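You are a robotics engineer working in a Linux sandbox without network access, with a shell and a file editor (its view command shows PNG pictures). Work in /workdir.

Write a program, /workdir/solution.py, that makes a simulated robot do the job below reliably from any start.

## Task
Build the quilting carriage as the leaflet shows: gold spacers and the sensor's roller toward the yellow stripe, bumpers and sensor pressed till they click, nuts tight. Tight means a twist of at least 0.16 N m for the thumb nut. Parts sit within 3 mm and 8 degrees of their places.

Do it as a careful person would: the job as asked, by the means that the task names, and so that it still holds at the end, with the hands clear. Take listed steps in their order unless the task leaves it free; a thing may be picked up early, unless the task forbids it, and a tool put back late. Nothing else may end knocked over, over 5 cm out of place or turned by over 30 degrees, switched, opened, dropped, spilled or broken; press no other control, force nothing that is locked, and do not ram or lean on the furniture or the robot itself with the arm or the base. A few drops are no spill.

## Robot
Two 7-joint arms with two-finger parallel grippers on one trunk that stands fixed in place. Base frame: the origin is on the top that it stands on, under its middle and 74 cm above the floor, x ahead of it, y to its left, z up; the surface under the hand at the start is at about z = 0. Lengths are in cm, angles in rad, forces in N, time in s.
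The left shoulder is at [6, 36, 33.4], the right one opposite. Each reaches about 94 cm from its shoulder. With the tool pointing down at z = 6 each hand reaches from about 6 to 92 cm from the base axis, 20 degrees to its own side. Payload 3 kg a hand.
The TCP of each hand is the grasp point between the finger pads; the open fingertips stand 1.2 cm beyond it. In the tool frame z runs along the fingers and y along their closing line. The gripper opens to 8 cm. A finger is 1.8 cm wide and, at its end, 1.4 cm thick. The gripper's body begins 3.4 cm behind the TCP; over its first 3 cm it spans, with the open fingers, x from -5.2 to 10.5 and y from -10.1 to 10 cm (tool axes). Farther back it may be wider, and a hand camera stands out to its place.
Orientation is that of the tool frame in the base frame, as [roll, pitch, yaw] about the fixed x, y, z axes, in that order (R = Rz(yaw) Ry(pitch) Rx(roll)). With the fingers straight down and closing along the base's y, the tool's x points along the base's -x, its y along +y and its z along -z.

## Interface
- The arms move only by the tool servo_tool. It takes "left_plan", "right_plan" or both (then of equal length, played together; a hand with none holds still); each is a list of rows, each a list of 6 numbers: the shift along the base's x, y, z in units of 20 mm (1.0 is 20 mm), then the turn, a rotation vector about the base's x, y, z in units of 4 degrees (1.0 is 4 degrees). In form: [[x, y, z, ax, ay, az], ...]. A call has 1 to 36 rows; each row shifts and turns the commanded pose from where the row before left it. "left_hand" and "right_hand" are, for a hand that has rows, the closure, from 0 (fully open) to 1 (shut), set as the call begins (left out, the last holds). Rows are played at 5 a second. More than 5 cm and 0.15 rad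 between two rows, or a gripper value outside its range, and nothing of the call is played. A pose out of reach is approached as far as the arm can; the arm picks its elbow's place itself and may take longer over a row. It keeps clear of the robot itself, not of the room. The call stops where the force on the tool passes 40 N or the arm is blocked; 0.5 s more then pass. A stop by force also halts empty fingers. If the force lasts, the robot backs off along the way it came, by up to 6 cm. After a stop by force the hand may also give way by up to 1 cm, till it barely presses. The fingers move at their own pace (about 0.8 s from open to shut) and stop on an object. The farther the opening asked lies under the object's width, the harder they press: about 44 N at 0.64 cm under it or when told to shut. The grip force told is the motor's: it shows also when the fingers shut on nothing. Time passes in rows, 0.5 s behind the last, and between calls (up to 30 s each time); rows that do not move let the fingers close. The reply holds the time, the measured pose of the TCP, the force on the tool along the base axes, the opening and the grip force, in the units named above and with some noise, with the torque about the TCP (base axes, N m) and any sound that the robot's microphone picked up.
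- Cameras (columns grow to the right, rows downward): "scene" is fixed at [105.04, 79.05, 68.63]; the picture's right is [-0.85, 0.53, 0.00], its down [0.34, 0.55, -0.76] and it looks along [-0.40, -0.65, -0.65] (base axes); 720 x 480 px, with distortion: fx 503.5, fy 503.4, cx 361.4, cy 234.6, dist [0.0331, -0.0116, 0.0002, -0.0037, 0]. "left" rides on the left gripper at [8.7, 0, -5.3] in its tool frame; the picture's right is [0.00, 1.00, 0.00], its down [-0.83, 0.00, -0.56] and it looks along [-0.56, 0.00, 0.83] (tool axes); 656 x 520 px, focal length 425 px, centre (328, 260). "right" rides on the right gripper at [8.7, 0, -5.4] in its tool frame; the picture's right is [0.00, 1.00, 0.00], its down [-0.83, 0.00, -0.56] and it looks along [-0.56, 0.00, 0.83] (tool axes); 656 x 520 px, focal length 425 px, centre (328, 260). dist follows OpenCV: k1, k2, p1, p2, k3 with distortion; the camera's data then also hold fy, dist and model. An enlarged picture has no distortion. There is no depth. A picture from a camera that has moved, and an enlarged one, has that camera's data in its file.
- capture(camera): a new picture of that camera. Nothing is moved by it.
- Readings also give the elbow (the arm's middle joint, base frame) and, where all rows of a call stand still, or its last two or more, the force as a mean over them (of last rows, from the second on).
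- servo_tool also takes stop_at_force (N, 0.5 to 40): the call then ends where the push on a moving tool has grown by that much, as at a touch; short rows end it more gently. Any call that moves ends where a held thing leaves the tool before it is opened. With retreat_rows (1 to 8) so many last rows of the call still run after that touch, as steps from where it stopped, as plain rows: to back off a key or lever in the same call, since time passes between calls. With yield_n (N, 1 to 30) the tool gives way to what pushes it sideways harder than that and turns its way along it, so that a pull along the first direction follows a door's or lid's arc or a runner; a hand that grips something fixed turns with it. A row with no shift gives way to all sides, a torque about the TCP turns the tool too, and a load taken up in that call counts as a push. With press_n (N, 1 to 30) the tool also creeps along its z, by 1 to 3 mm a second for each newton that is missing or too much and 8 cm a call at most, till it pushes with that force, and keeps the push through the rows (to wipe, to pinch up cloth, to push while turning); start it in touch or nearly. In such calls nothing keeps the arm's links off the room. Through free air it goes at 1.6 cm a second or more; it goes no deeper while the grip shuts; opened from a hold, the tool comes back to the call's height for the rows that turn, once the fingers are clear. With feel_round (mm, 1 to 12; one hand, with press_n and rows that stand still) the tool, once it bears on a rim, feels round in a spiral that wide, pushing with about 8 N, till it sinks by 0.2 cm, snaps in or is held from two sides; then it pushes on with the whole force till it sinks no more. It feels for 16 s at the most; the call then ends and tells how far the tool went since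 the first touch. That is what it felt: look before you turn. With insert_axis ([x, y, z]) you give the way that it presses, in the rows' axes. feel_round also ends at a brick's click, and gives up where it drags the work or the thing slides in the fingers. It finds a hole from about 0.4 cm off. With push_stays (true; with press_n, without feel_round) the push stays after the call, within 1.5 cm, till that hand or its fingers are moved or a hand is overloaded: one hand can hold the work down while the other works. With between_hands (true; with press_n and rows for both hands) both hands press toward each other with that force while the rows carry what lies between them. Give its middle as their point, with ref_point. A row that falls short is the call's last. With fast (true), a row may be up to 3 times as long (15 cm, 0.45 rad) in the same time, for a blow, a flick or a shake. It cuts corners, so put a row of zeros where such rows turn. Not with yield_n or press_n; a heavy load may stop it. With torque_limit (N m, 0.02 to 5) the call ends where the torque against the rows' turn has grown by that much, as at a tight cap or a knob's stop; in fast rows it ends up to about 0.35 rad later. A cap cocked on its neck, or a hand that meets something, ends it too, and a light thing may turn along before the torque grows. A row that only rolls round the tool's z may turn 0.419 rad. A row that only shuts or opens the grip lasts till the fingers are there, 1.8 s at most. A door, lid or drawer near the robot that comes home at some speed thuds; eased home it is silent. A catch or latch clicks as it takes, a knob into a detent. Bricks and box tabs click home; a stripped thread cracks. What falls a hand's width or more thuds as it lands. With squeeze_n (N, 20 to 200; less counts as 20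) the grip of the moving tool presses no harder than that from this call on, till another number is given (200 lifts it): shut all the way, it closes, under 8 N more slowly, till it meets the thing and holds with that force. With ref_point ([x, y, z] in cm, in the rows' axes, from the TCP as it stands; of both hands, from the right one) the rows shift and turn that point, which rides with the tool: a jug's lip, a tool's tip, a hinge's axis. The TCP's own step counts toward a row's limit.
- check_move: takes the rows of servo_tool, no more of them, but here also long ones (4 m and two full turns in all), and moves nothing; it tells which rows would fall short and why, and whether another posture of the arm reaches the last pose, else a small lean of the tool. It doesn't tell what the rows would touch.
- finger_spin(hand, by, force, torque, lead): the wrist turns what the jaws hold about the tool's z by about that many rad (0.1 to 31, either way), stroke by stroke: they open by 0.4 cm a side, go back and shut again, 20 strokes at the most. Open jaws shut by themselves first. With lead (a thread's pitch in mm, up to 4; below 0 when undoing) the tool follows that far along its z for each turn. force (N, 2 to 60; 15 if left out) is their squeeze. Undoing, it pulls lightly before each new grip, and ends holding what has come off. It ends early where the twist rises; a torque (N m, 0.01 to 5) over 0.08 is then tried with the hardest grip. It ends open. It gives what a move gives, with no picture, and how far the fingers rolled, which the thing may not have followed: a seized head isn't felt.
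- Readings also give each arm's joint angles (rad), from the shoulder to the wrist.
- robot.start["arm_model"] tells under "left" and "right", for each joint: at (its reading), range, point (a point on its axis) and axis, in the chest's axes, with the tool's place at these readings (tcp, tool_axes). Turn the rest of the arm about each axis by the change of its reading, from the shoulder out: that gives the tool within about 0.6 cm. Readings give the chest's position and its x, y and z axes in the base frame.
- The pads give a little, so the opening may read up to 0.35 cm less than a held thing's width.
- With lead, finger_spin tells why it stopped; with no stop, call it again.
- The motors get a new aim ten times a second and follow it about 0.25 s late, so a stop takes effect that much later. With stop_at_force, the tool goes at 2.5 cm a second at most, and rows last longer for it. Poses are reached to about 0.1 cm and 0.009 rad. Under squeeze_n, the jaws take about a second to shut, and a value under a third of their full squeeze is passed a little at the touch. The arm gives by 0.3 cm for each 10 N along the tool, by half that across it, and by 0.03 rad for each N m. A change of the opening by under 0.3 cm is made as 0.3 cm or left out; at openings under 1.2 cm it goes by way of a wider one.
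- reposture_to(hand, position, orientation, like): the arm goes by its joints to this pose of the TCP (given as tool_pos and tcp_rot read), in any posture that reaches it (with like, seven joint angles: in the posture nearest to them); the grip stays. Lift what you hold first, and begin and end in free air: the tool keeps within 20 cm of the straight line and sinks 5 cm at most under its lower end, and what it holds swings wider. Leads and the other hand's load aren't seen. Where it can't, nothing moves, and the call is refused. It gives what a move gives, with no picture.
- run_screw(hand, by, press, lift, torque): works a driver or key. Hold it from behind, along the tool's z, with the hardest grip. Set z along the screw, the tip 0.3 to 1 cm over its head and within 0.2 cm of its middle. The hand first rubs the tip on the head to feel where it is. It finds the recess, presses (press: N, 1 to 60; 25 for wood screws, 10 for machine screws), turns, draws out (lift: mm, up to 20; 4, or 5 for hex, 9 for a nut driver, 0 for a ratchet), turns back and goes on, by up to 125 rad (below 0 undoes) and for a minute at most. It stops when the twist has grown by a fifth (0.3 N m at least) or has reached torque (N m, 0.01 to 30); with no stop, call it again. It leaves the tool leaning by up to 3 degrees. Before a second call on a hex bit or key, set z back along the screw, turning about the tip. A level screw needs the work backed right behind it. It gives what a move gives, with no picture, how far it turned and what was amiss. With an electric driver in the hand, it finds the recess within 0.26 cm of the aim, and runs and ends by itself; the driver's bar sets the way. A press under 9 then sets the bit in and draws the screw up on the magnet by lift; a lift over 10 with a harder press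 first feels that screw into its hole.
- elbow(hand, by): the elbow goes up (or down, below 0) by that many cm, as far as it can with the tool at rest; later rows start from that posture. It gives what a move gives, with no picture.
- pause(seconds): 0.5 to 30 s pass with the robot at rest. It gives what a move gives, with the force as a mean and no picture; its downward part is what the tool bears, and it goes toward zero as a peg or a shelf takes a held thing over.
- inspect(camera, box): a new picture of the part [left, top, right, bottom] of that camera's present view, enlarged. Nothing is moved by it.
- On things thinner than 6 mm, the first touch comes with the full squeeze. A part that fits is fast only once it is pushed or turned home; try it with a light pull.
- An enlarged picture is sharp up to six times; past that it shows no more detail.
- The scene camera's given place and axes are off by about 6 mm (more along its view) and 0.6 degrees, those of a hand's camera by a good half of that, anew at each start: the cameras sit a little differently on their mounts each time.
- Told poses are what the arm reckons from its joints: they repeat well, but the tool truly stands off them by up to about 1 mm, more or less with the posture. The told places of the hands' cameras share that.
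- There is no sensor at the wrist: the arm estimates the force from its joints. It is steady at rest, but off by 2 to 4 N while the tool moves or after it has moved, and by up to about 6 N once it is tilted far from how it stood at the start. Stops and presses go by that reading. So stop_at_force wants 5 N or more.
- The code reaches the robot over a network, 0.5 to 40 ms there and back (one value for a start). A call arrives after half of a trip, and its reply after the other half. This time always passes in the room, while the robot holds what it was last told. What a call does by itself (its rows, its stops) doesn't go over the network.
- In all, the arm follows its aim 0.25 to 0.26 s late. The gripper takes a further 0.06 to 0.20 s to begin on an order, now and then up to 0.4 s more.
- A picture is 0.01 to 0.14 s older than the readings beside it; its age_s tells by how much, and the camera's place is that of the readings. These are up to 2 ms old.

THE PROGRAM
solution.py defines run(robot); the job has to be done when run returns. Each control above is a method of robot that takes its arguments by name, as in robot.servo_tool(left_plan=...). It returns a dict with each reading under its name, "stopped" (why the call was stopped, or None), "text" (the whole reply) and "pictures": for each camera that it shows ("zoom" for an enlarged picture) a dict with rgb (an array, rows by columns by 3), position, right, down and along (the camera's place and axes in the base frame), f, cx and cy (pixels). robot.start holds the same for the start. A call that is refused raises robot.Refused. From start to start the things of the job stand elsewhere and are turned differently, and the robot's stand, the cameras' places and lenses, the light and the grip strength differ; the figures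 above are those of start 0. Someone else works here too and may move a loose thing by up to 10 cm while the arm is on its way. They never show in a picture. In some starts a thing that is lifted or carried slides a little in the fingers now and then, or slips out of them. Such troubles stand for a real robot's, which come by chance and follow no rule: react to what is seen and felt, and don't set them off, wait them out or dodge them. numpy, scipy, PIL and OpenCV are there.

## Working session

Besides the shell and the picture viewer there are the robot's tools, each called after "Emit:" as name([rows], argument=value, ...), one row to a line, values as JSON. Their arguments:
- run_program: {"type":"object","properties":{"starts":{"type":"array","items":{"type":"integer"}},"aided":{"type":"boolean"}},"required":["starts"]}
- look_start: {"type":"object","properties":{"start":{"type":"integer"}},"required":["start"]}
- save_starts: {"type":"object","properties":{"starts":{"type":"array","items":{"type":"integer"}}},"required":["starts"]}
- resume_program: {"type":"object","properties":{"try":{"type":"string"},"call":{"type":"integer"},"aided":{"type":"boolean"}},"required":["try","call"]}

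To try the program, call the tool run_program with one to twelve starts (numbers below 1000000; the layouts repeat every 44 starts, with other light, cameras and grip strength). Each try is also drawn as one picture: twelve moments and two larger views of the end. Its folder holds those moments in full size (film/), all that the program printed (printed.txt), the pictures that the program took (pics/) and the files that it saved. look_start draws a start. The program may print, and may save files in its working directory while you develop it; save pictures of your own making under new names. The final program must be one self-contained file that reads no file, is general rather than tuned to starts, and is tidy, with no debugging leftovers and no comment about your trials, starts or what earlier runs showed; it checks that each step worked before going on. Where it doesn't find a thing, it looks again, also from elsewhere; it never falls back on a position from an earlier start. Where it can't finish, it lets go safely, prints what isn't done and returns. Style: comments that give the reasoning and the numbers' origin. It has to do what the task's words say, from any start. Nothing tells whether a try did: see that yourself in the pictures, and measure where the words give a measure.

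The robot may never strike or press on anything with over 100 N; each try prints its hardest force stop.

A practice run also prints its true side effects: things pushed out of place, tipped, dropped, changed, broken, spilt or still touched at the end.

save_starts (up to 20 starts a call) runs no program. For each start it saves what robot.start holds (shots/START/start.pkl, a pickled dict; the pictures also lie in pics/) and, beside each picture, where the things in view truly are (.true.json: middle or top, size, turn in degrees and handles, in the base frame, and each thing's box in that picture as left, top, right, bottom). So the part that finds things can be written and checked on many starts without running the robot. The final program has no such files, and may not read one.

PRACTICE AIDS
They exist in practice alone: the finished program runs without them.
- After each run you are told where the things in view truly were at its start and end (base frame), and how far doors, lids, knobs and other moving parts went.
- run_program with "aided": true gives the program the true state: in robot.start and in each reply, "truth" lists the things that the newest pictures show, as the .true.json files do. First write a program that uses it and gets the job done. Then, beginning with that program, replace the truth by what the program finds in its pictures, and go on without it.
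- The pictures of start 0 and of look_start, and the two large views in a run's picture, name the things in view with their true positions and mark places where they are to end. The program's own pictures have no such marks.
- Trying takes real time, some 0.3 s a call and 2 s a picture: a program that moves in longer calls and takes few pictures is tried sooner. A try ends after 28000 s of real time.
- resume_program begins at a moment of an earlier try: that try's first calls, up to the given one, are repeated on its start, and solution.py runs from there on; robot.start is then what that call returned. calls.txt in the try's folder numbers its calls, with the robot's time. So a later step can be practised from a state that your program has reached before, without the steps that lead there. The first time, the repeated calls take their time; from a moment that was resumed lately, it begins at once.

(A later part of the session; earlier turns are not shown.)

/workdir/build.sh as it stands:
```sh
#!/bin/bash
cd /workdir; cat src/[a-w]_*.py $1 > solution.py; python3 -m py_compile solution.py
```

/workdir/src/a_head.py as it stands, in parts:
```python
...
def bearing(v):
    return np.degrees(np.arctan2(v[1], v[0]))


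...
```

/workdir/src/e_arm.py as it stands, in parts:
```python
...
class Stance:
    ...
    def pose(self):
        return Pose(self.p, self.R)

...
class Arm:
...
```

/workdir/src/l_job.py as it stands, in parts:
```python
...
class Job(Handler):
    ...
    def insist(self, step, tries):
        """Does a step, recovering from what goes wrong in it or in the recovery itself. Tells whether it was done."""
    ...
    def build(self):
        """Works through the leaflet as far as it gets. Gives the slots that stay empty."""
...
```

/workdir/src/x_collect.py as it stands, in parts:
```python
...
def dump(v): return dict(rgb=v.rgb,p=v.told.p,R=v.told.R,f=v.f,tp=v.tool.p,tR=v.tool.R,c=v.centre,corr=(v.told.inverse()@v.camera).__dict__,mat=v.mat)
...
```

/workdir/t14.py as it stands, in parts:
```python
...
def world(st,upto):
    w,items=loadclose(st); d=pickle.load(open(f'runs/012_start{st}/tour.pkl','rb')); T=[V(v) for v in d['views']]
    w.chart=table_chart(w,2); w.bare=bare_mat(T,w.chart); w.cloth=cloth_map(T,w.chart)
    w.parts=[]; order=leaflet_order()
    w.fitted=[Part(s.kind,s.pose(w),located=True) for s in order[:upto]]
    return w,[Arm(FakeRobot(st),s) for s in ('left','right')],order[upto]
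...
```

View /workdir/runs/035_start271/film.png

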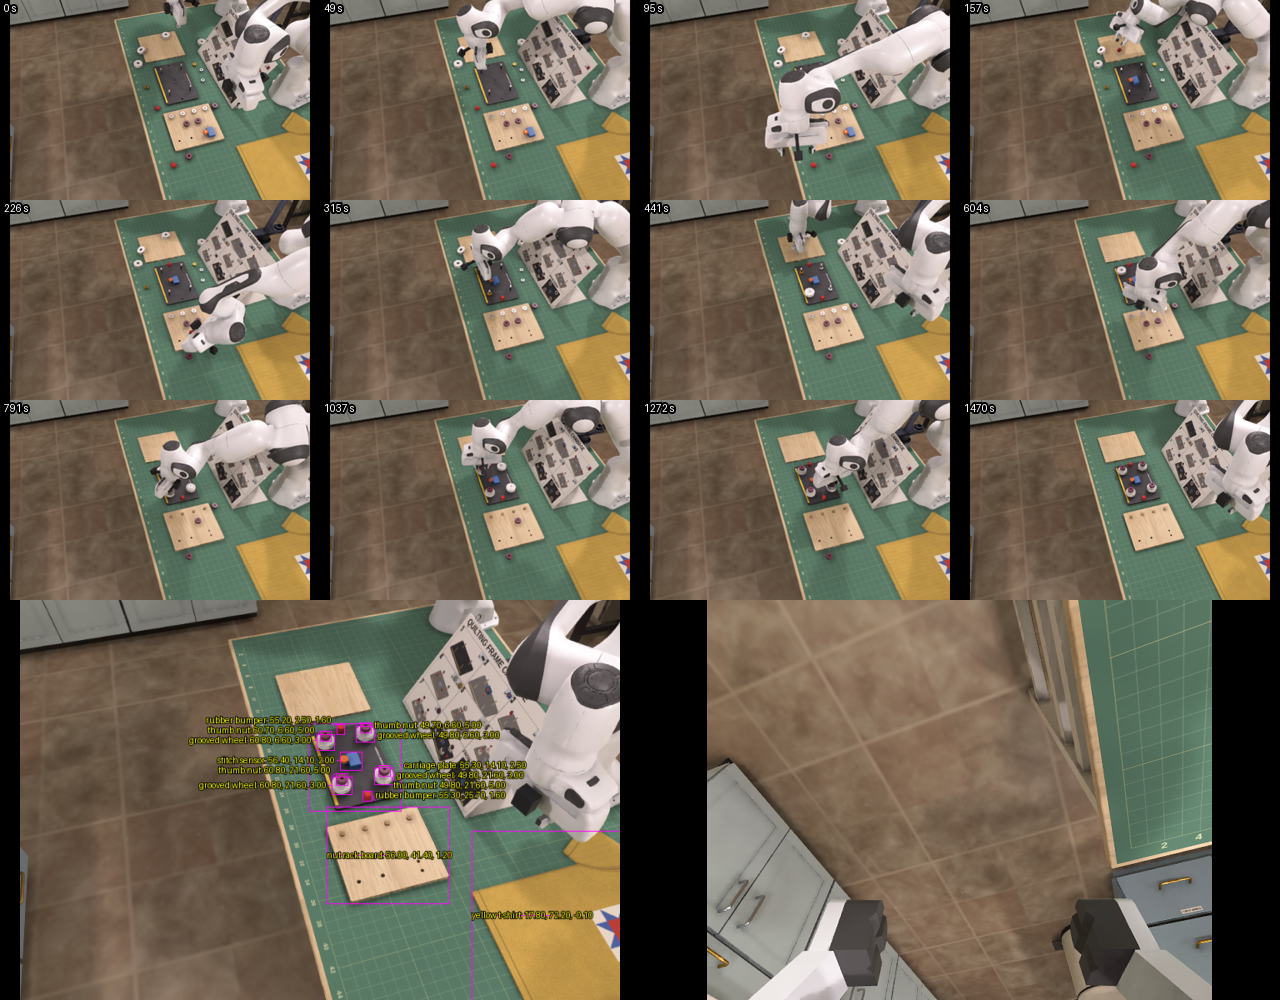

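```bash
cd /workdir && cat src/e_arm.py src/f_world.py
```

```text
# ---------------------------------------------------------------- the arms

CAMERA_AT = np.array([8.7, 0, -5.3])         # the hand camera in the tool frame
CAMERA_LOOKS = np.array([-0.562, 0, 0.827])
TIP = 1.3                                    # the fingertips touch down this far beyond the TCP
FULL_GAP = 8.0


class Trouble(Exception):
    """A step went wrong in a way that looking again and trying anew may mend."""


class Missing(Trouble):
    """A thing is not where it was believed to be."""


class Stance:
    """A tool pose with the closing line level.

    At yaw 0 the camera is on the robot's side of the hand and looks ahead. `lean` tips the hand
    about the closing line; above 0 it lifts the camera.
    """

    def __init__(self, p, yaw, lean=0.0):
        self.p, self.yaw, self.lean = np.array(p, float), float(yaw), float(lean)
        self.R = turn_z(yaw) @ spin([0, np.radians(lean), 0]) @ np.diag([-1.0, 1, -1])

    @property
    def pose(self):
        return Pose(self.p, self.R)

    def shifted(self, by):
        return Stance(self.p + by, self.yaw, self.lean)

    def at_height(self, z):
        return Stance([self.p[0], self.p[1], z], self.yaw, self.lean)

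    def toward(self, other, share):
        return Stance(self.p + share * (other.p - self.p), self.yaw + share * (other.yaw - self.yaw),
                      self.lean + share * (other.lean - self.lean))

    @staticmethod
    def placing(in_tool, point, yaw, lean=0.0):
        """The stance that brings a point of the tool frame to a point of the world."""
        return Stance(point - Stance(point, yaw, lean).R @ in_tool, yaw, lean)


def steps_along(stances, shift=3.0, turn=7.0):
    """Cuts a path into steps; the defaults stay under a row's limits of 5 cm and 0.15 rad."""
    steps = []
    for a, b in zip(stances, stances[1:]):
        need = max(np.linalg.norm(b.p - a.p) / shift, np.hypot(b.yaw - a.yaw, b.lean - a.lean) / turn)
        n = int(np.ceil(need - 1e-6))
        steps += [a.toward(b, (k + 1) / n) for k in range(n)]
    return steps


def rows_through(poses):
    """servo_tool rows (20 mm and 4 degrees a unit) from each pose to the next."""
    return [[*map(float, (b.p - a.p) / 2), *map(float, Rotation.from_matrix(b.R @ a.R.T).as_rotvec(degrees=True) / 4)]
            for a, b in zip(poses, poses[1:])]


class Arm:
    def __init__(self, robot, side):
        self.robot, self.side = robot, side
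        self.sign = 1 if side == "left" else -1
        self.shoulder = np.array(robot.start["chest position"]) + robot.start["arm_model"][side]["point"][0]
        self.correction = Pose()     # from the camera's told pose to its true one
        self.bias = np.zeros(3)      # from the told position to the true one
        self.read(robot.start)
        self.aim = self.stance = None    # where the next rows start from, and the stance last asked for
        self.take_stock()
        self.wide = robot.start["pictures"].get(side) or robot.capture(camera=side)["pictures"][side]
        self.mount = self.pose.inverse() @ View(self.wide).told
        self.mat = None              # the mat's colour in this camera, for close pictures that show none of it
        self.opening = self.gap
        self.parked = self.holding = False
        self.sounds = ""             # heard since this was last cleared

    def read(self, reply):
        self.reply = reply
        turned = Rotation.from_euler("xyz", reply[self.side + "_tcp_rot"]).as_matrix()
        self.pose = Pose(reply[self.side + "_tool_pos"] + self.bias, turned)
        self.gap = reply[self.side + "_finger_gap"]
        self.joints, self.elbow = reply[self.side + "_joint angles"], reply[self.side + "_elbow"]

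    def middle_yaw(self, p):
        """The yaw in the middle of the last joint's range: 45 degrees inward of the arm."""
        return bearing(p - self.shoulder) - 45 * self.sign

    def unwound(self, p, yaw):
        """The same yaw, as the last joint gets there."""
        return self.middle_yaw(p) + wrap(yaw - self.middle_yaw(p))

    def wrist(self, stance):
        """The wrist's centre: 20.7 cm up the tool and 8.8 cm off its axis (arm_model), toward the shoulder."""
        z = stance.R[:, 2]
        on_axis = stance.p - 20.7 * z
        back = self.shoulder - on_axis
        return on_axis + 8.8 * unit(back - (back @ z) * z)

    def links(self, stance):
        """Points from the wrist to the elbow (the fifth) and up the upper arm; the links are 39.3 and 32.7 cm long.

        The last point is the forearm's end, which holds the wrist from the right.
        """
        wrist = self.wrist(stance)
        span = np.linalg.norm(self.shoulder - wrist)
        back = (self.shoulder - wrist) / span
        cosine = np.clip((39.3 ** 2 + span ** 2 - 32.7 ** 2) / (2 * 39.3 * span), -1, 1)
        elbow = wrist + 39.3 * (cosine * back + np.sqrt(1 - cosine ** 2) * unit(UP - back[2] * back))
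        right = unit(np.cross(back, stance.R[:, 2]))
        upper_arm = np.linspace(elbow, self.shoulder, 5)[1:-1]
        return np.vstack([np.linspace(wrist, elbow, 5), upper_arm, wrist + 7.5 * right])

    @property
    def sag(self):
        """How far the elbow is under the top of its circle, where `links` takes it to be."""
        return self.links(self.stance)[4, 2] - self.elbow[2]

    def lift_elbow(self):
        self.read(self.robot.elbow(hand=self.side, by=float(self.sag)))
        self.aim = self.pose
        log("ELBOW", self.side, self.sag, self.joints)

    def reposture(self, stance):
        """Goes to a stance by the joints, the third and fifth at 0 so that the elbow is on top. Tells if it could."""
        out = np.radians(bearing(stance.p - self.shoulder))
        like = np.array([-self.sign * out, 0.1, 0, 2.0, 0, 1.1, self.sign * (np.radians(stance.yaw) - out)])
        angles = Rotation.from_matrix(stance.R).as_euler("xyz")
        try:
            self.read(self.robot.reposture_to(hand=self.side, position=(stance.p - self.bias).tolist(),
                                              orientation=angles.tolist(), like=like.tolist()))
        except self.robot.Refused:
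            return False
        self.take_stock()
        log("UNWIND", self.side, self.sag, self.joints, self.reply["time_s"])
        return True

    def slack(self, stance):
        """How far (cm) a stance is from the ends of the arm's reach; 10 degrees of the last joint count as 1 cm."""
        stretch = np.linalg.norm(self.wrist(stance) - self.shoulder)    # the links fold from 20 to 71.9 cm
        twist = stance.yaw - self.middle_yaw(stance.p)                  # the joint turns 164 degrees either way
        swing = bearing(stance.p - self.shoulder)                       # from behind its foot the arm finds no way back
        # check_move keeps the hand's axis about 12 cm from its own foot, 20 from the other and 13 from the mast.
        keep_off = min(flat_distance(point, centre) - radius for point in (stance.p, stance.pose(-20 * UP))
                       for centre, radius in ((self.shoulder, 12), (self.shoulder * [1, -1, 1], 20), ((0, 0), 13)))
        return min(71.0 - stretch, stretch - 21.0, (152 - abs(twist)) / 10, (125 - abs(swing)) / 10, keep_off)

    def can_follow(self, stances):
        """Asks the robot whether the arm gets through these stances from where it is."""
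        steps = steps_along([self.stance] + stances, shift=15, turn=45)
        if not steps:
            return True
        try:
            reply = self.robot.check_move(**{self.side + "_plan": rows_through([self.aim] + [s.pose for s in steps])})
        except self.robot.Refused:
            return False
        return "would fall short" not in reply["text"]

    def play(self, poses, opening=None, **options):
        """One servo_tool call through these poses."""
        if opening is not None:
            self.opening, self.holding = opening, False
            options[self.side + "_hand"] = float(np.clip(1 - opening / FULL_GAP, 0, 1))
        self.parked = False
        rows = rows_through([self.aim] + poses)
        self.read(self.robot.servo_tool(**{self.side + "_plan": rows}, **options))
        self.aim = poses[-1]
        self.sounds += str(self.reply.get("heard", ""))
        log("  ", self.side[0], len(rows), {k: v for k, v in options.items() if "hand" not in k} or "", self.pose.p.round(2), "miss", (self.pose.p - self.aim.p).round(2), "gap", self.gap, "q3", round(self.joints[2], 1), "sag", round(self.links(Stance(self.pose.p, bearing(self.pose.R[:, 1]) - 90, np.degrees(np.arcsin(-self.pose.axis @ heading(bearing(self.pose.R[:, 1]) - 90)))))[4, 2] - self.elbow[2]), (self.reply["stopped"] or "")[:75], self.reply.get("heard", ""))
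        # No part is held at a gap under 0.8 cm.
        if self.holding and (self.gap < 0.8 or "left the tool" in (self.reply["stopped"] or "")):
            self.holding = False
            self.take_stock()
            raise Missing("a part slipped out of the fingers")

    def take_stock(self):
        """Takes the measured pose for the commanded one, after a call that ended where the robot chose."""
        yaw = bearing(self.pose.R[:, 1]) - 90
        lean = np.degrees(np.arcsin(-self.pose.axis @ heading(yaw)))
        self.aim, self.stance = self.pose, Stance(self.pose.p, self.unwound(self.pose.p, yaw), lean)

    def move(self, stances, opening=None, shift=3.0, turn=7.0):
        """Goes through free air. Rows are relative, so each move starts from the measured pose."""
        steps, second_try = steps_along([self.stance] + stances, shift, turn) + stances[-1:], False
        while steps:
            batch, steps = steps[:36], steps[36:]
            self.play([s.pose for s in batch], opening)
            short = np.linalg.norm(self.pose.p - self.aim.p)
            self.aim, self.stance = self.pose, batch[-1]
            if self.reply["stopped"] or short > 0.5:
                self.take_stock()
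                if self.reply["stopped"] or second_try or short > 2.5:
                    raise Trouble(f"the {self.side} arm fell short: {self.reply['stopped'] or 'out of reach'}")
                steps, second_try = steps_along([self.stance, batch[-1]], shift, turn) + steps, True

    def approach(self, goal, heights):
        """Comes down over a stance in stages.

        The joints stick by about 1 mm, on the side that they came from. While they keep turning
        the same way that lag stays the same, and each stage takes out what the last one left.
        """
        for height in heights:
            self.move([goal.shifted(height * UP)], shift=1.2)

    def feel(self, goal, force=6.0, step=0.4):
        """Goes straight to a stance but stops at a touch; short steps touch gently. Tells whether it touched."""
        start = self.stance
        steps = steps_along([start, goal], max(step, np.linalg.norm(goal.p - start.p) / 35))
        self.play([s.pose for s in steps] + [goal.pose], stop_at_force=force)
        self.stance = goal
        if self.reply["stopped"]:
            self.take_stock()
            self.stance = Stance(self.pose.p, goal.yaw, goal.lean)
        return bool(self.reply["stopped"])

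    def set_fingers(self, opening):
        """A row that only works the fingers lasts till they are there."""
        self.play([self.aim], opening)

    def lift_off(self, opening):
        self.set_fingers(opening)
        self.move([self.stance.shifted(1.5 * UP)], shift=0.5)
        self.move([self.stance.shifted(3.5 * UP)])

    def spin(self, by, torque):
        """Turns a nut down its thread by so many rad. Gives how far the fingers went and whether it bore the torque."""
        self.read(self.robot.finger_spin(hand=self.side, by=by, lead=10 * PITCH, torque=torque))
        self.take_stock()
        log("spin", by, torque, self.pose.p, round(self.stance.yaw), self.gap, self.reply["fingers rolled"], self.reply["strokes"], self.reply["stopped"], self.reply["time_s"], round(time.time() - T0))
        return self.reply["fingers rolled"], "torque asked for" in self.reply["text"]

    def look(self, point=None, half=None):
        """A picture; with a point, enlarged to `half` cm round it."""
        if point is None:
            picture = self.robot.capture(camera=self.side)["pictures"][self.side]
        else:
            wide = self.wide
            size = np.array(wide["rgb"].shape[1::-1], float)
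            c = (self.pose @ self.mount).local(point)
            middle = np.array([wide["cx"], wide["cy"]]) + wide["f"] * c[:2] / c[2]
            box = size * np.clip(2 * half * wide["f"] / c[2] / size[1], 1 / 6, 0.95)    # sharp up to six times
            corner = np.clip(middle - box / 2, 0, size - box)
            reply = self.robot.inspect(camera=self.side, box=[int(v) for v in (*corner, *(corner + box))])
            picture = reply["pictures"]["zoom"]
        return View({**picture, "position": picture["position"] + self.bias}, self.correction, self.pose, self.gap,
                    None if point is None else self.mat)


# ---------------------------------------------------------------- what is on the table

def box_points(x, y, z, step):
    """Points on a box's faces, no more than `step` apart."""
    axes = [np.linspace(a, b, int(np.ceil((b - a) / step)) + 1) for a, b in (x, y, z)]
    grid = np.stack(np.meshgrid(*axes, indexing="ij"), -1).reshape(-1, 3)
    return grid[((grid == grid.min(0)) | (grid == grid.max(0))).any(1)]


# A finger is 1.8 cm wide, 1.4 cm thick at the end and thicker farther back.
FINGER = np.vstack([box_points((-0.9, 0.9), (0, 1.4), (-1.0, TIP - 0.03), 0.6),
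                    box_points((-1.1, 1.1), (0.7, 2.6), (-3.4, -1.6), 1.1)])


def finger_points(gap):
    """Both fingers in the tool frame."""
    finger = FINGER + [0, gap / 2, 0]
    return np.vstack([finger, finger * [1, -1, 1]])


# The hand's underside, as measured by touch: body, back, camera, wrist.
HAND_POINTS = np.vstack([box_points((-3.2, 3.2), (-10.2, 10.2), (-3.4, -3.4), 1.3),
                         box_points((-5.3, -5.3), (-10.2, 10.2), (-9, -4.4), 1.6),
                         box_points((3.2, 3.2), (-10.2, 10.2), (-9, -5), 2.1),
                         box_points((4.6, 9.8), (-4, 4), (-5.0, -5.0), 1.35),
                         box_points((10.6, 10.6), (-4, 4), (-9, -6), 1.6),
                         np.c_[regular(5.6, 12), np.full(12, -12)], np.c_[regular(5.6, 12), np.full(12, -18)]])
LINK_RADII = np.array([6.5, 6.5, 7, 8, 9, 8, 7.5, 7, 5.5])    # round Arm.links; the elbow is the thickest

# The leaflet is an A3 sheet that leans back at 60 degrees; its frame lies in the middle of its lower edge.
LEAFLET_HALF, LEAFLET_TOP, LEAFLET_DEPTH, LEAFLET_FOOT = 21.0, 26.0, 15.0, 19.0
LEAFLET_FACE = np.array([np.sin(np.pi / 3), 0, np.cos(np.pi / 3)])


class Slab:
    """A board or the plate."""

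    def __init__(self, pose, half, top):
        self.pose, self.half, self.top = pose, np.array(half), top

    def outside(self, points):
        """How far points lie outside its outline; below 0 inside."""
        over = np.abs((np.asarray(points)[..., :2] - self.pose.p[:2]) @ self.pose.R[:2, :2]) - self.half
        return np.linalg.norm(np.maximum(over, 0), axis=-1) + np.minimum(over.max(-1), 0)


class Part:
    """A loose part: first only a spot of its colour, later a measured pose."""

    def __init__(self, kind, pose, score=1.0, doubtful=False, located=False):
        self.kind, self.pose, self.score = kind, pose, score
        self.doubtful, self.located = doubtful, located

    @property
    def level(self):
        return self.located and self.pose.tilt < 4

    @property
    def mountable(self):
        """Whether it can go onto the plate from how it lies."""
        return self.located and self.pose.tilt < (SENSOR_RESTS + 10 if self.kind is SENSOR else 4)

    def posts(self):
        """Upright cylinders (x, y, radius, top) that cover it."""
        kind, pose = self.kind, self.pose
        if not self.located:
            return [[*pose.p[:2], kind.radius + 0.3, pose.p[2] + kind.above + 0.6]]
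        hull = pose(kind.shape.hull)
        if kind is SENSOR:
            box, roller = hull[kind.shape.hull[:, 0] < 1.48], hull[kind.shape.hull[:, 0] > 1.48]
            return [[*pose(at)[:2], r, piece[:, 2].max()]
                    for at, r, piece in (([0, -1, 0], 1.9, box), ([0, 1, 0], 1.9, box), ([2.6, 0, 0], 1.1, roller))]
        return [[*pose.p[:2], np.linalg.norm(hull[:, :2] - pose.p[:2], axis=1).max(), hull[:, 2].max()]]


class World:
    def __init__(self, plate):
        self.plate = Slab(plate, PLATE_HALF, PLATE_TOP)
        self.boards = []                            # the holder board and the tray
        self.leaflet = plate @ Pose([-15, 0, 0])    # nearer than it can stand, till it has been seen
        self.parts = []                             # loose ones
        self.fitted = []                            # those on the plate
        self.bumps = []                             # posts for unknown things that the fingers have met
        self.chart = self.bare = self.cloth = None  # maps of the open mat and of the quilt

    @property
    def slabs(self):
        return self.boards + [self.plate]

    def on_plate(self, xy, z):
        return self.plate.pose([*xy, z])

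    def move_plate(self, pose):
        for part in self.fitted:
            part.pose = pose @ self.plate.pose.inverse() @ part.pose
        self.plate.pose = pose

    def loose(self, kind):
        """How many parts of a kind are not yet fitted."""
        return kind.count - sum(part.kind is kind for part in self.fitted)

    def add(self, part):
        """Lists a part in the place of earlier signs of it."""
        self.parts = [other for other in self.parts if other.kind is not part.kind
                      or flat_distance(other.pose.p, part.pose.p) > 1.4] + [part]

    def hidden(self, points, eye):
        """Which points the fitted parts hide from an eye."""
        hidden = np.zeros(len(points), bool)
        for part in self.fitted:
            if flat_distance(points.T, part.pose.p).min() < 7:
                hidden |= part.kind.shape.hides(part.pose.local(points), part.pose.local(eye))
        return hidden

    def screened(self, point, eye):
        """The hidden share of a 2 cm disc round a point."""
        return self.hidden(point + np.c_[regular(1.0, 8), np.zeros(8)], eye).mean()

    def way_out(self, part):
        """The level shift that takes a part from under the fitted parts that overhang it."""
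        shift = np.zeros(3)
        for x, y, r, top in self.fitted_posts():
            away = (part.pose.p - [x, y, 0]) * [1, 1, 0]
            overlap = r + part.posts()[0][2] + 0.1 - np.linalg.norm(away)
            if top > part.pose.p[2] + 1.2 and overlap > np.linalg.norm(shift):
                shift = overlap * unit(away)
        return shift

    def floors_near(self, point, reach, kind):
        """The levels that the lowest point of a part within `reach` of a point may rest on."""
        outside = [(slab.outside(point), slab.top) for slab in self.slabs]
        levels = {top for distance, top in outside if distance < reach}
        if all(distance > -reach for distance, _ in outside):
            levels.add(0.0)
        if kind is WASHER and any(flat_distance(point, peg) < reach for peg in self.pegs()):
            levels.add(PEG_TOP)
        levels |= {round(top, 2) for x, y, r, top in self.fitted_posts()
                   if flat_distance(point, (x, y)) < r + reach - kind.radius}
        if kind is NUT and any(flat_distance(point, self.on_plate(at, 0)) < reach for at in STUDS):
            levels.add(STUD_TOP - NUT_START)
        if kind.shoulder < kind.below:    # its stem or pegs may stand in holes
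            levels |= {top + kind.shoulder - kind.below for top in levels if top >= PLATE_TOP}
        return sorted(levels)

    def patch(self, box, margin):
        """The corners of a rectangle on the plate with a margin, in short pieces."""
        x0, x1, y0, y1 = np.add(box, (-margin, margin, -margin, margin))
        cuts = np.linspace(y0, y1, 12)
        return [self.plate.pose(np.c_[rectangle(x0, x1, a, b), [PLATE_TOP] * 4]) for a, b in zip(cuts, cuts[1:])]

    def pegs(self):
        return [self.boards[0].pose([*at, PEG_TOP]) for at in PEGS] if self.boards else []

    def fitted_posts(self):
        return [post for part in self.fitted for post in part.posts()]

    def posts(self, ignore=()):
        studs = [[*self.on_plate(at, 0)[:2], 0.45, STUD_TOP] for at in STUDS]
        pegs = [[*peg[:2], 0.65, PEG_TOP + 0.3] for peg in self.pegs()
                if all(flat_distance(peg, part.pose.p) > 1 for part in ignore)]
        parts = [part for part in self.parts + self.fitted if part not in ignore and not part.doubtful]
        return np.array(studs + pegs + self.bumps + [post for part in parts for post in part.posts()])

    def leaflet_sheet(self):
        """The corners of the leaflet's sheet, in tiles."""
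        slope = np.array([-LEAFLET_DEPTH, 0, LEAFLET_TOP])
        return [self.leaflet([(a + i) / 4 * slope + [0, (b + j) / 3 * LEAFLET_HALF, 0] for i in (0, 1) for j in (0, 1)])
                for a in range(4) for b in range(-3, 3)]

    def leaflet_room(self, points):
        q = self.leaflet.local(points)
        return np.maximum.reduce([q @ LEAFLET_FACE, np.abs(q[..., 1]) - LEAFLET_HALF,
                                  q[..., 2] - LEAFLET_TOP, -LEAFLET_FOOT - q[..., 0]])

    def room(self, points, posts, side=0.15):
        """The least room that points (..., n, 3) have over or beside the things on the table.

        Things count as solid down to the table, so room here means room all the way up too.
        `side` is the doubt about where their sides are.
        """
        z = points[..., 2]
        room = self.leaflet_room(points) - 0.8
        for slab in self.slabs:
            room = np.minimum(room, np.maximum(slab.outside(points) - side, z - slab.top))
        low, high = points.reshape(-1, 3).min(0), points.reshape(-1, 3).max(0)
        for x, y, r, top in posts:
            if top > low[2] - 2 and low[0] - r - 2 < x < high[0] + r + 2 and low[1] - r - 2 < y < high[1] + r + 2:
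                beside = np.hypot(points[..., 0] - x, points[..., 1] - y) - r - side
                room = np.minimum(room, np.maximum(beside, z - top - 0.1))
        return room.min(-1)

    def hand_room(self, arm, stance, posts):
        """The room round the hand's body, the camera and the arm."""
        hand, links = stance.pose(HAND_POINTS), arm.links(stance)
        if self.cloth is not None:
            cells = np.clip(self.chart.cell(hand), 0, np.array(self.cloth.shape) - 1)
            hand[:, 2] -= 1.0 * self.cloth[cells[:, 0], cells[:, 1]]    # the quilt is under 1 cm thick
        return min(self.room(hand, posts, side=0.7), hand[:, 2].min(),
                   (self.leaflet_room(links) - LINK_RADII).min(), links[0, 2] - LINK_RADII[0] - 3)

    def route(self, arm, goal, carried=()):
        """Stances that take the hand to a goal: up, across and down, as low as is clear. None if there are none."""
        start, posts, fingers = arm.stance, self.posts(ignore=carried), finger_points(arm.gap)
        if carried:    # a box that holds any of the parts
            fingers = np.vstack([fingers, box_points((-2.4, 2.4), (-2.4, 2.4), (0, 2.3), 1.2)])

        def margin(stance):
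            """The room beyond what travel wants: 1 cm round the hand and 0.5 cm round the fingers."""
            return min(arm.slack(stance) + 0.3, self.hand_room(arm, stance, posts) - min(1.0, stance.p[2] / 10),
                       self.room(stance.pose(fingers), posts) - 0.5)

        # At 9 cm a held part clears the finished stacks, which are 5.8 cm high.
        near = flat_distance(start.p, goal.p) < 3 and np.hypot(goal.yaw - start.yaw, goal.lean - start.lean) < 25
        for height in (0, 9, 14, 20, 28, 36)[0 if near else 1:]:
            a, b = start.at_height(max(start.p[2], height)), goal.at_height(max(goal.p[2], height))
            if arm.slack(b) < -0.3:
                break
            # Beside the leaflet the ends of the way are tight at any height; the rest need not be roomier than they.
            needed = max(-0.9, min(0, margin(a) - 0.05, margin(b) - 0.05)) if height > 9 else 0
            middle = a.toward(b, 0.5)
            out, ahead = unit((middle.p - arm.shoulder) * [1, 1, 0]), 10 * self.leaflet.R[:, 0]
            for way in ([], [middle.shifted(14 * out)], [middle.shifted(-8 * out)],
                        [a.shifted(ahead)], [b.shifted(ahead)], [a.shifted(ahead), b.shifted(ahead)]):
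                path = [a] + way + [b]
                clear = all(margin(step) > needed for step in steps_along(path, 2.5, 15)[:-1])
                if clear and arm.can_follow(path + [goal]):
                    return path + [goal]
        return None
```

```bash
cd /workdir && grep -n -B14 -A8 "blocked" runs/024_start51/log.txt | cut -c1-220 | head -90; echo ------; grep -n -B6 -A3 "blocked" runs/015_start25/log.txt | cut -c1-220 | head -40; cat src/a_log.py
```

```text
278-   l 2  [50.51 21.64  6.76] miss [-0.    0.03 -0.01] gap 1.79 q3 0.5 sag 1  
279-   l 9 {'stop_at_force': 12} [50.55 21.55  5.6 ] miss [ 0.04 -0.06 -0.02] gap 1.79 q3 0.5 sag 1  
280-   l 9 {'stop_at_force': 6.0} [50.56 21.57  5.54] miss [ 0.05 -0.04  3.09] gap 1.79 q3 0.5 sag 1 stopped in row 2 (left hand): the force on the tool changed by as much as w 
281-   l 1  [50.56 21.57  5.53] miss [ 0.    0.   -0.01] gap 2.88 q3 0.5 sag 1  
282-   l 4  [50.49 21.59  7.05] miss [-0.07  0.02  0.01] gap 2.88 q3 0.5 sag 1  
283-   l 3  [50.6  21.54 10.56] miss [ 0.04 -0.03  0.02] gap 2.88 q3 0.6 sag 1  
284-VERIFY round spacer at (-5.5, 7.5) on the plate 0.77 [-0.13  0.07 -0.  ] 0.2 0
285-    [v032]
286-axis 0.91 0.01
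287-===== round spacer at (-5.5, -7.5) on the plate 349.6 486
288-   l 7  [38.14  9.83 12.34] miss [0.05 0.04 0.06] gap 2.88 q3 0.7 sag 0  
289-look round spacer 1.34 [40.09  9.91  0.6 ] 0 1
290-    [v033]
291-plan left [40.09  9.91  1.46] -180 0.0 3.2 0.16  None 489
292:   l 4  [38.19  9.76 12.08] miss [-1.9  -0.15  5.62] gap 3.19 q3 0.7 sag 0 stopped in row 2 (left hand): the arm was blocked (forearm on something out 
293:TROUBLE the left arm fell short: stopped in row 2 (left hand): the arm was blocked (forearm on something outside); the commanded pose is now the measured one
294-===== round spacer at (-5.5, -7.5) on the plate 353.0 490
295-   l 2  [38.17  9.92 12.18] miss [0.04 0.01 0.  ] gap 3.19 q3 0.7 sag 0  
296-look round spacer 1.34 [40.08  9.91  0.6 ] 0 1
297-    [v034]
298-plan left [40.08  9.91  1.46] -180 0.0 3.2 0.15  None 493
299-   l 4  [40.02  9.85  6.39] miss [-0.06 -0.06 -0.07] gap 3.19 q3 0.6 sag 1  
300-look round spacer 1.27 [40.06  9.94  0.6 ] 0 1
301-    [v035]
------
116-plan left [58.32 -9.72  2.47] -61 15.0 3.2 0.21 (array([ 61.04, -12.1 ,   2.52]), -90, 15.0, 90, None)
117-   l 14  [58.33 -9.76  7.53] miss [ 0.01 -0.04  0.06] gap 3.09 F [ 0. -0. -0.]  
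118-look bumper 1.28 [ 58.69 -10.33   1.8 ] 90 1
119-    [v011]
120-   l 4  [58.46 -9.75  5.07] miss [0.09 0.01 0.  ] gap 3.09 F [ 1. -0. -0.]  
121-   l 2  [58.32 -9.75  4.4 ] miss [-0.05  0.01  0.03] gap 3.09 F [0. 1. 1.]  
122:   l 6 {'stop_at_force': 6.0} [ 57.69 -10.22   4.42] miss [-0.68 -0.46  1.95] gap 3.09 F [ 2. -0. -1.] stopped in row 6 (left hand): the arm was blocked (upper arm on something o 
123-TROUBLE the fingers met something on the way down to a bumper
124-   l 1  [ 57.69 -10.23   4.42] miss [ 0.   -0.01  0.  ] gap 4.1 F [ 2. -0. -1.]  
125-   l 6  [ 57.67 -10.27   9.02] miss [-0.02 -0.05  0.02] gap 4.1 F [1. 0. 0.]  
--
130-plan left [58.37 -9.73  2.47] -60 15.0 3.2 0.21 (array([ 61.04, -12.1 ,   2.52]), -90, 15.0, 90, None)
131-   l 5  [58.26 -9.75  7.48] miss [-0.11 -0.02  0.01] gap 3.2 F [ 2. -1.  1.]  
132-look bumper 1.3 [ 58.7  -10.31   1.8 ] 90 1
133-    [v013]
134-   l 3  [58.44 -9.77  5.13] miss [ 0.06 -0.03  0.06] gap 3.2 F [1. 1. 0.]  
135-   l 2  [58.4  -9.75  4.27] miss [ 0.02 -0.01 -0.1 ] gap 3.2 F [ 1. -0.  0.]  
136:   l 6 {'stop_at_force': 6.0} [ 57.67 -10.14   4.3 ] miss [-0.71 -0.4   1.83] gap 3.2 F [ 1. -0. -0.] stopped in row 6 (left hand): the arm was blocked (upper arm on something o 
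137-TROUBLE the fingers met something on the way down to a bumper
138-   l 1  [ 57.66 -10.15   4.3 ] miss [-0.01 -0.01  0.  ] gap 4.2 F [ 1. -0. -0.]  
139-   l 6  [ 57.65 -10.15   9.04] miss [-0.02 -0.01  0.04] gap 4.2 F [ 0.  1. -0.]  
--
197-plan left [58.34 -9.72  2.47] -61 15.0 3.2 0.21 (array([ 61.04, -12.1 ,   2.52]), -90, 15.0, 90, None)
198-   l 5  [58.39 -9.82  7.45] miss [ 0.05 -0.1  -0.02] gap 3.25 F [1. 0. 0.]  
199-look bumper 1.31 [ 58.69 -10.32   1.8 ] 90 1
200-    [v022]
201-   l 3  [58.35 -9.72  5.09] miss [-0.02  0.03  0.02] gap 3.25 F [ 1.  1. -1.]  
202-   l 2  [58.38 -9.75  4.39] miss [0.01 0.   0.02] gap 3.25 F [1. 1. 0.]  
203:   l 6 {'stop_at_force': 6.0} [ 57.75 -10.1    4.43] miss [-0.62 -0.35  1.96] gap 3.25 F [ 1.  0. -1.] stopped in row 6 (left hand): the arm was blocked (upper arm on something o 
204-TROUBLE the fingers met something on the way down to a bumper
205-   l 1  [ 57.75 -10.11   4.43] miss [ 0.   -0.01  0.  ] gap 4.25 F [ 2.  0. -1.]  
206-   l 6  [ 57.73 -10.12   8.97] miss [-0.02 -0.02 -0.03] gap 4.25 F [ 1.  1. -2.]  
--
211-plan left [58.36 -9.72  2.47] -60 15.0 3.2 0.21 (array([ 61.04, -12.1 ,   2.52]), -90, 15.0, 90, None)
212-   l 5  [58.3  -9.63  7.39] miss [-0.06  0.09 -0.08] gap 3.25 F [2. 1. 1.]  
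213-look bumper 1.26 [ 58.7  -10.31   1.8 ] 90 1
214-    [v024]
215-   l 3  [58.44 -9.76  5.13] miss [ 0.06 -0.01  0.06] gap 3.25 F [ 1.  1. -0.]  
216-   l 2  [58.36 -9.73  4.36] miss [-0.02  0.02 -0.01] gap 3.25 F [1. 0. 0.]  
217:   l 6 {'stop_at_force': 6.0} [ 57.66 -10.22   4.26] miss [-0.72 -0.47  1.79] gap 3.25 F [1. 2. 0.] stopped in row 6 (left hand): the arm was blocked (upper arm on something o 
import time
T0=time.time(); np.set_printoptions(suppress=True,precision=2,linewidth=200)
def log(*a):
    with open("log.txt", "a") as f:
        print(*a, file=f)
N=[0]
def show(v,items,name):
    im=v.rgb.copy()
    for shape,pose in items:
        e=shape.outline(pose.local(v.camera.p)); P=pose(e[:,:3]); P=P[v.shows(P)]
        for u in v.project(P): cv2.circle(im,tuple((u*4).astype(int)),4,(0,255,255),-1,shift=2)
    N[0]+=1; cv2.imwrite(f'v{N[0]:03d}_{name}.jpg',im[...,::-1]); log(f'    [v{N[0]:03d}]')
def short(r):
    skip=('right_','chest','left_','right j','left j','time_s')
    return [l for l in r['text'].split('\n') if not l.startswith(skip)],[k for k in r if not k.startswith(('left','right','chest','text','pictures','time'))]
```

```bash
cd /workdir && sed -n 225,345p runs/035_start271/calls.txt | tr '\n' ';' ; ls runs/035_start271/pics | wc -l;  ls runs/035_start271/pics | tr '\n' ' ' | cut -c1-3000
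```

```text
225 273.1 s servo_tool;226 274.4 s servo_tool;227 274.5 s check_move;228 276.8 s servo_tool;229 276.8 s inspect;230 278.1 s servo_tool;231 279.0 s servo_tool;232 279.9 s servo_tool;233 282.2 s servo_tool;234 284.6 s servo_tool;235 285.5 s servo_tool;236 286.8 s servo_tool;237 287.9 s servo_tool;238 287.9 s inspect;239 288.1 s check_move;240 290.8 s servo_tool;241 290.9 s inspect;242 291.3 s check_move;243 296.2 s servo_tool;244 296.2 s check_move;245 296.2 s inspect;246 297.8 s servo_tool;247 298.8 s servo_tool;248 300.5 s servo_tool;249 301.4 s servo_tool;250 302.7 s servo_tool;251 304.0 s servo_tool;252 304.0 s check_move;253 306.7 s servo_tool;254 306.7 s inspect;255 308.1 s servo_tool;256 309.0 s servo_tool;257 309.9 s servo_tool;258 312.2 s servo_tool;259 314.6 s servo_tool;260 315.5 s servo_tool;261 316.8 s servo_tool;262 317.9 s servo_tool;263 317.9 s inspect;264 318.1 s check_move;265 320.6 s servo_tool;266 320.7 s inspect;267 321.1 s check_move;268 322.8 s servo_tool;269 322.8 s check_move;270 322.8 s inspect;271 324.3 s servo_tool;272 325.2 s servo_tool;273 326.9 s servo_tool;274 328.0 s servo_tool;275 329.3 s servo_tool;276 330.6 s servo_tool;277 330.7 s check_move;278 332.8 s servo_tool;279 332.8 s inspect;280 334.2 s servo_tool;281 335.1 s servo_tool;282 336.0 s servo_tool;283 338.3 s servo_tool;284 340.6 s servo_tool;285 341.6 s servo_tool;286 342.9 s servo_tool;287 344.0 s servo_tool;288 344.0 s inspect;289 344.2 s check_move;290 347.7 s servo_tool;291 347.7 s inspect;292 348.1 s check_move;293 352.6 s servo_tool;294 352.6 s check_move;295 359.3 s servo_tool;296 359.3 s check_move;297 359.3 s inspect;298 360.8 s servo_tool;299 361.7 s servo_tool;300 363.4 s servo_tool;301 364.6 s servo_tool;302 365.9 s servo_tool;303 367.2 s servo_tool;304 367.2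 s check_move;305 369.3 s servo_tool;306 369.3 s inspect;307 370.8 s servo_tool;308 371.7 s servo_tool;309 372.6 s servo_tool;310 374.9 s servo_tool;311 377.2 s servo_tool;312 378.1 s servo_tool;313 379.4 s servo_tool;314 380.5 s servo_tool;315 380.5 s inspect;316 380.8 s check_move;317 383.3 s servo_tool;318 383.3 s inspect;319 383.7 s check_move;320 390.2 s servo_tool;321 390.3 s check_move;322 396.2 s servo_tool;323 396.2 s check_move;324 396.2 s inspect;325 397.8 s servo_tool;326 398.7 s servo_tool;327 400.4 s servo_tool;328 402.0 s servo_tool;329 403.3 s servo_tool;330 404.6 s servo_tool;331 404.6 s check_move;332 407.8 s servo_tool;333 407.8 s inspect;334 409.5 s servo_tool;335 410.4 s servo_tool;336 411.3 s servo_tool;337 413.6 s servo_tool;338 415.3 s servo_tool;339 416.4 s servo_tool;340 417.8 s servo_tool;341 418.9 s servo_tool;342 418.9 s inspect;343 419.1 s check_move;344 423.4 s servo_tool;345 423.4 s check_move;234
000_left.json 000_left.png 000_right.json 000_right.png 000_scene.json 000_scene.png 005_right.json 005_right.png 009_right.json 009_right.png 012_right.json 012_right.png 016_right.json 016_right.png 019_right.json 019_right.png 025_left.json 025_left.png 029_left.json 029_left.png 032_left.json 032_left.png 037_left.json 037_left.png 040_left.json 040_left.png 044_left.json 044_left.png 047_left.json 047_left.png 051_left.json 051_left.png 054_left.json 054_left.png 057_left.json 057_left.png 061_left.json 061_left.png 064_left.json 064_left.png 067_left.json 067_left.png 071_left.json 071_left.png 077_right.json 077_right.png 083_left.json 083_left.png 087_zoom.json 087_zoom.png 092_zoom.json 092_zoom.png 103_zoom.json 103_zoom.png 113_zoom.json 113_zoom.png 116_zoom.json 116_zoom.png 121_zoom.json 121_zoom.png 138_zoom.json 138_zoom.png 143_zoom.json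 143_zoom.png 154_zoom.json 154_zoom.png 165_zoom.json 165_zoom.png 169_zoom.json 169_zoom.png 179_zoom.json 179_zoom.png 189_zoom.json 189_zoom.png 193_zoom.json 193_zoom.png 197_zoom.json 197_zoom.png 207_zoom.json 207_zoom.png 217_zoom.json 217_zoom.png 222_zoom.json 222_zoom.png 231_zoom.json 231_zoom.png 241_zoom.json 241_zoom.png 244_zoom.json 244_zoom.png 249_zoom.json 249_zoom.png 258_zoom.json 258_zoom.png 268_zoom.json 268_zoom.png 271_zoom.json 271_zoom.png 275_zoom.json 275_zoom.png 285_zoom.json 285_zoom.png 295_zoom.json 295_zoom.png 298_zoom.json 298_zoom.png 302_zoom.json 302_zoom.png 312_zoom.json 312_zoom.png 321_zoom.json 321_zoom.png 324_zoom.json 324_zoom.png 331_zoom.json 331_zoom.png 340_zoom.json 340_zoom.png 350_zoom.json 350_zoom.png 353_zoom.json 353_zoom.png 360_zoom.json 360_zoom.png 369_zoom.json 369_zoom.png 379_zoom.json 379_zoom.png 384_zoom.json 384_zoom.png 388_zoom.json 388_zoom.png 404_zoom.json 404_zoom.png 408_zoom.json 408_zoom.png 417_zoom.json 417_zoom.png 427_zoom.json 427_zoom.png 430_zoom.json 430_zoom.png 439_zoom.json 439_zoom.png 443_zoom.json 443_zoom.png 452_zoom.json 452_zoom.png 462_zoom.json 462_zoom.png 465_zoom.json 465_zoom.png 475_zoom.json 475_zoom.png 480_zoom.json 480_zoom.png 495_zoom.json 495_zoom.png 499_zoom.json 499_zoom.png 509_zoom.json 509_zoom.png 518_zoom.json 518_zoom.png 524_zoom.json 524_zoom.png 529_zoom.json 529_zoom.png 538_zoom.json 538_zoom.png 547_zoom.json 547_zoom.png 550_zoom.json 550_zoom.png 554_zoom.json 554_zoom.png 564_zoom.json 564_zoom.png 573_zoom.json 573_zoom.png 576_zoom.json 576_zoom.png 580_zoom.json 580_zoom.png 589_zoom.json 589_zoom.png 599_zoom.json 599_zoom.png 602_zoom.json 602_zoom.png 606_zoom.json 606_zoom.png 615_zoom.json 615_zoom.png 624_zoom.json 624_zoom.png 627_zoom.json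 627_zoom.png 631_zoom.json 631_zoom.png 641_zoom.json 641_zoom.png 661_zoom.json 661_zoom.png 664_left.json 664_left.png 667_zoom.json 667_zoom.png 671_zoom.json 671_zoom.png 680_zoom.json 680_zoom.png 698_zoom.json 698_zoom.png 701_left.json 701_left.png 704_zoom.json 704_zoom.png 708_zoom.json 708_zoom.png 718_zoom.json 
```

```bash
cd /workdir && cat > src/x_block.py <<'EOF'


def run(robot):
    job = Job(robot)
    job.todo = job.todo[:11]
    play0 = Arm.play
    import pickle
    pickle.dump((robot.start["arm_model"], robot.start["chest position"]), open("model.pkl", "wb"))
    def play1(arm, poses, opening=None, **options):
        before = arm.joints
        try:
            return play0(arm, poses, opening, **options)
        finally:
            log("      Q", arm.side, list(np.round(arm.joints, 3)), "elbow", arm.elbow, "yaw", round(bearing(arm.pose.R[:, 1]) - 90))
            if "blocked" in (arm.reply["stopped"] or ""):
                log("BLOCK", arm.reply["text"])
                log("LEAFLET", job.world.leaflet.p, job.world.leaflet.yaw)
                log("POSES", [(p.p.round(1).tolist(), round(bearing(p.R[:, 1]) - 90)) for p in poses])
                robot.capture(camera="scene")
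                robot.capture(camera="left")
    Arm.play = play1
    job.build()
    job.insist(job.withdraw, 2)
EOF
./build.sh src/x_block.py
```

```text
(no output)
```

Emit:
run_program(starts=[271])

```text
start 271: the program ran to its end; ended at 616 s after 512 calls; force stops 0; side effects: none; picture: runs/036_start271/film.png
truly, at the start (base frame, cm): carriage plate middle [56.0, 14.0, 2.5], turned 90.0 degrees; hexagonal spacer middle [42.2, 5.0, 0.6], turned 154.0 degrees; steel washer middle [64.4, 34.5, 2.2], turned 90.0 degrees; grooved wheel middle [51.0, -21.0, 1.6], turned 90.0 degrees; hexagonal spacer middle [71.3, 13.5, 0.6], turned 57.0 degrees; grooved wheel middle [32.3, -10.5, 0.8], turned 154.0 degrees; steel washer middle [58.8, 34.5, 2.2], turned 90.0 degrees; round spacer middle [41.8, 16.9, 0.6], turned -50.0 degrees; steel washer middle [53.2, 34.5, 2.2], turned 90.0 degrees; grooved wheel middle [71.8, -3.5, 0.8], turned 148.0 degrees; round spacer middle [40.0, 10.0, 0.6], turned 134.0 degrees; grooved wheel middle [67.8, -12.6, 1.6], turned 133.0 degrees; steel washer middle [47.6, 34.5, 2.2], turned 90.0 degrees; thumb nut middle [42.1, 33.8, 0.8], turned 137.0 degrees; stitch sensor middle [50.9, 47.3, 2.2], turned 90.0 degrees; thumb nut middle [58.8, 40.3, 2.0], turned 90.0 degrees
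truly, at the end (base frame, cm): carriage plate middle [55.8, 14.1, 2.5], turned 90.0 degrees; steel washer middle [64.4, 34.5, 2.2], turned 90.0 degrees; grooved wheel middle [50.3, 6.6, 3.0], turned 90.0 degrees; grooved wheel middle [50.3, 21.6, 3.0], turned -176.0 degrees; steel washer middle [58.8, 34.5, 2.2], turned 90.0 degrees; steel washer middle [53.2, 34.5, 2.2], turned 90.0 degrees; grooved wheel middle [61.3, 21.5, 3.0], turned 148.0 degrees; grooved wheel middle [61.3, 6.5, 3.0], turned 135.0 degrees; steel washer middle [47.6, 34.6, 2.2], turned 90.0 degrees; thumb nut middle [42.1, 33.8, 0.8], turned 137.0 degrees; stitch sensor middle [56.9, 14.1, 2.0], turned 90.0 degrees; thumb nut middle [58.8, 40.3, 2.0], turned 90.0 degrees; thumb nut middle [53.2, 40.3, 2.0], turned 90.0 degrees; rubber bumper middle [55.9, 25.7, 1.6], turned 117.0 degrees; thumb nut middle [62.7, 55.3, 0.8], turned -57.0 degrees; rubber bumper middle [55.8, 2.5, 1.6], turned 135.0 degrees
fitted: sensor at (0, 0) on the plate
fitted: bumper at (0, -11.6) on the plate
fitted: bumper at (0, 11.6) on the plate
fitted: gold spacer at (5.5, 7.5) on the plate
trouble: a gold spacer has been moved
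fitted: gold spacer at (5.5, -7.5) on the plate
fitted: round spacer at (-5.5, 7.5) on the plate
fitted: round spacer at (-5.5, -7.5) on the plate
fitted: wheel at (5.5, 7.5) on the plate
fitted: wheel at (5.5, -7.5) on the plate
fitted: wheel at (-5.5, 7.5) on the plate
fitted: wheel at (-5.5, -7.5) on the plate
```

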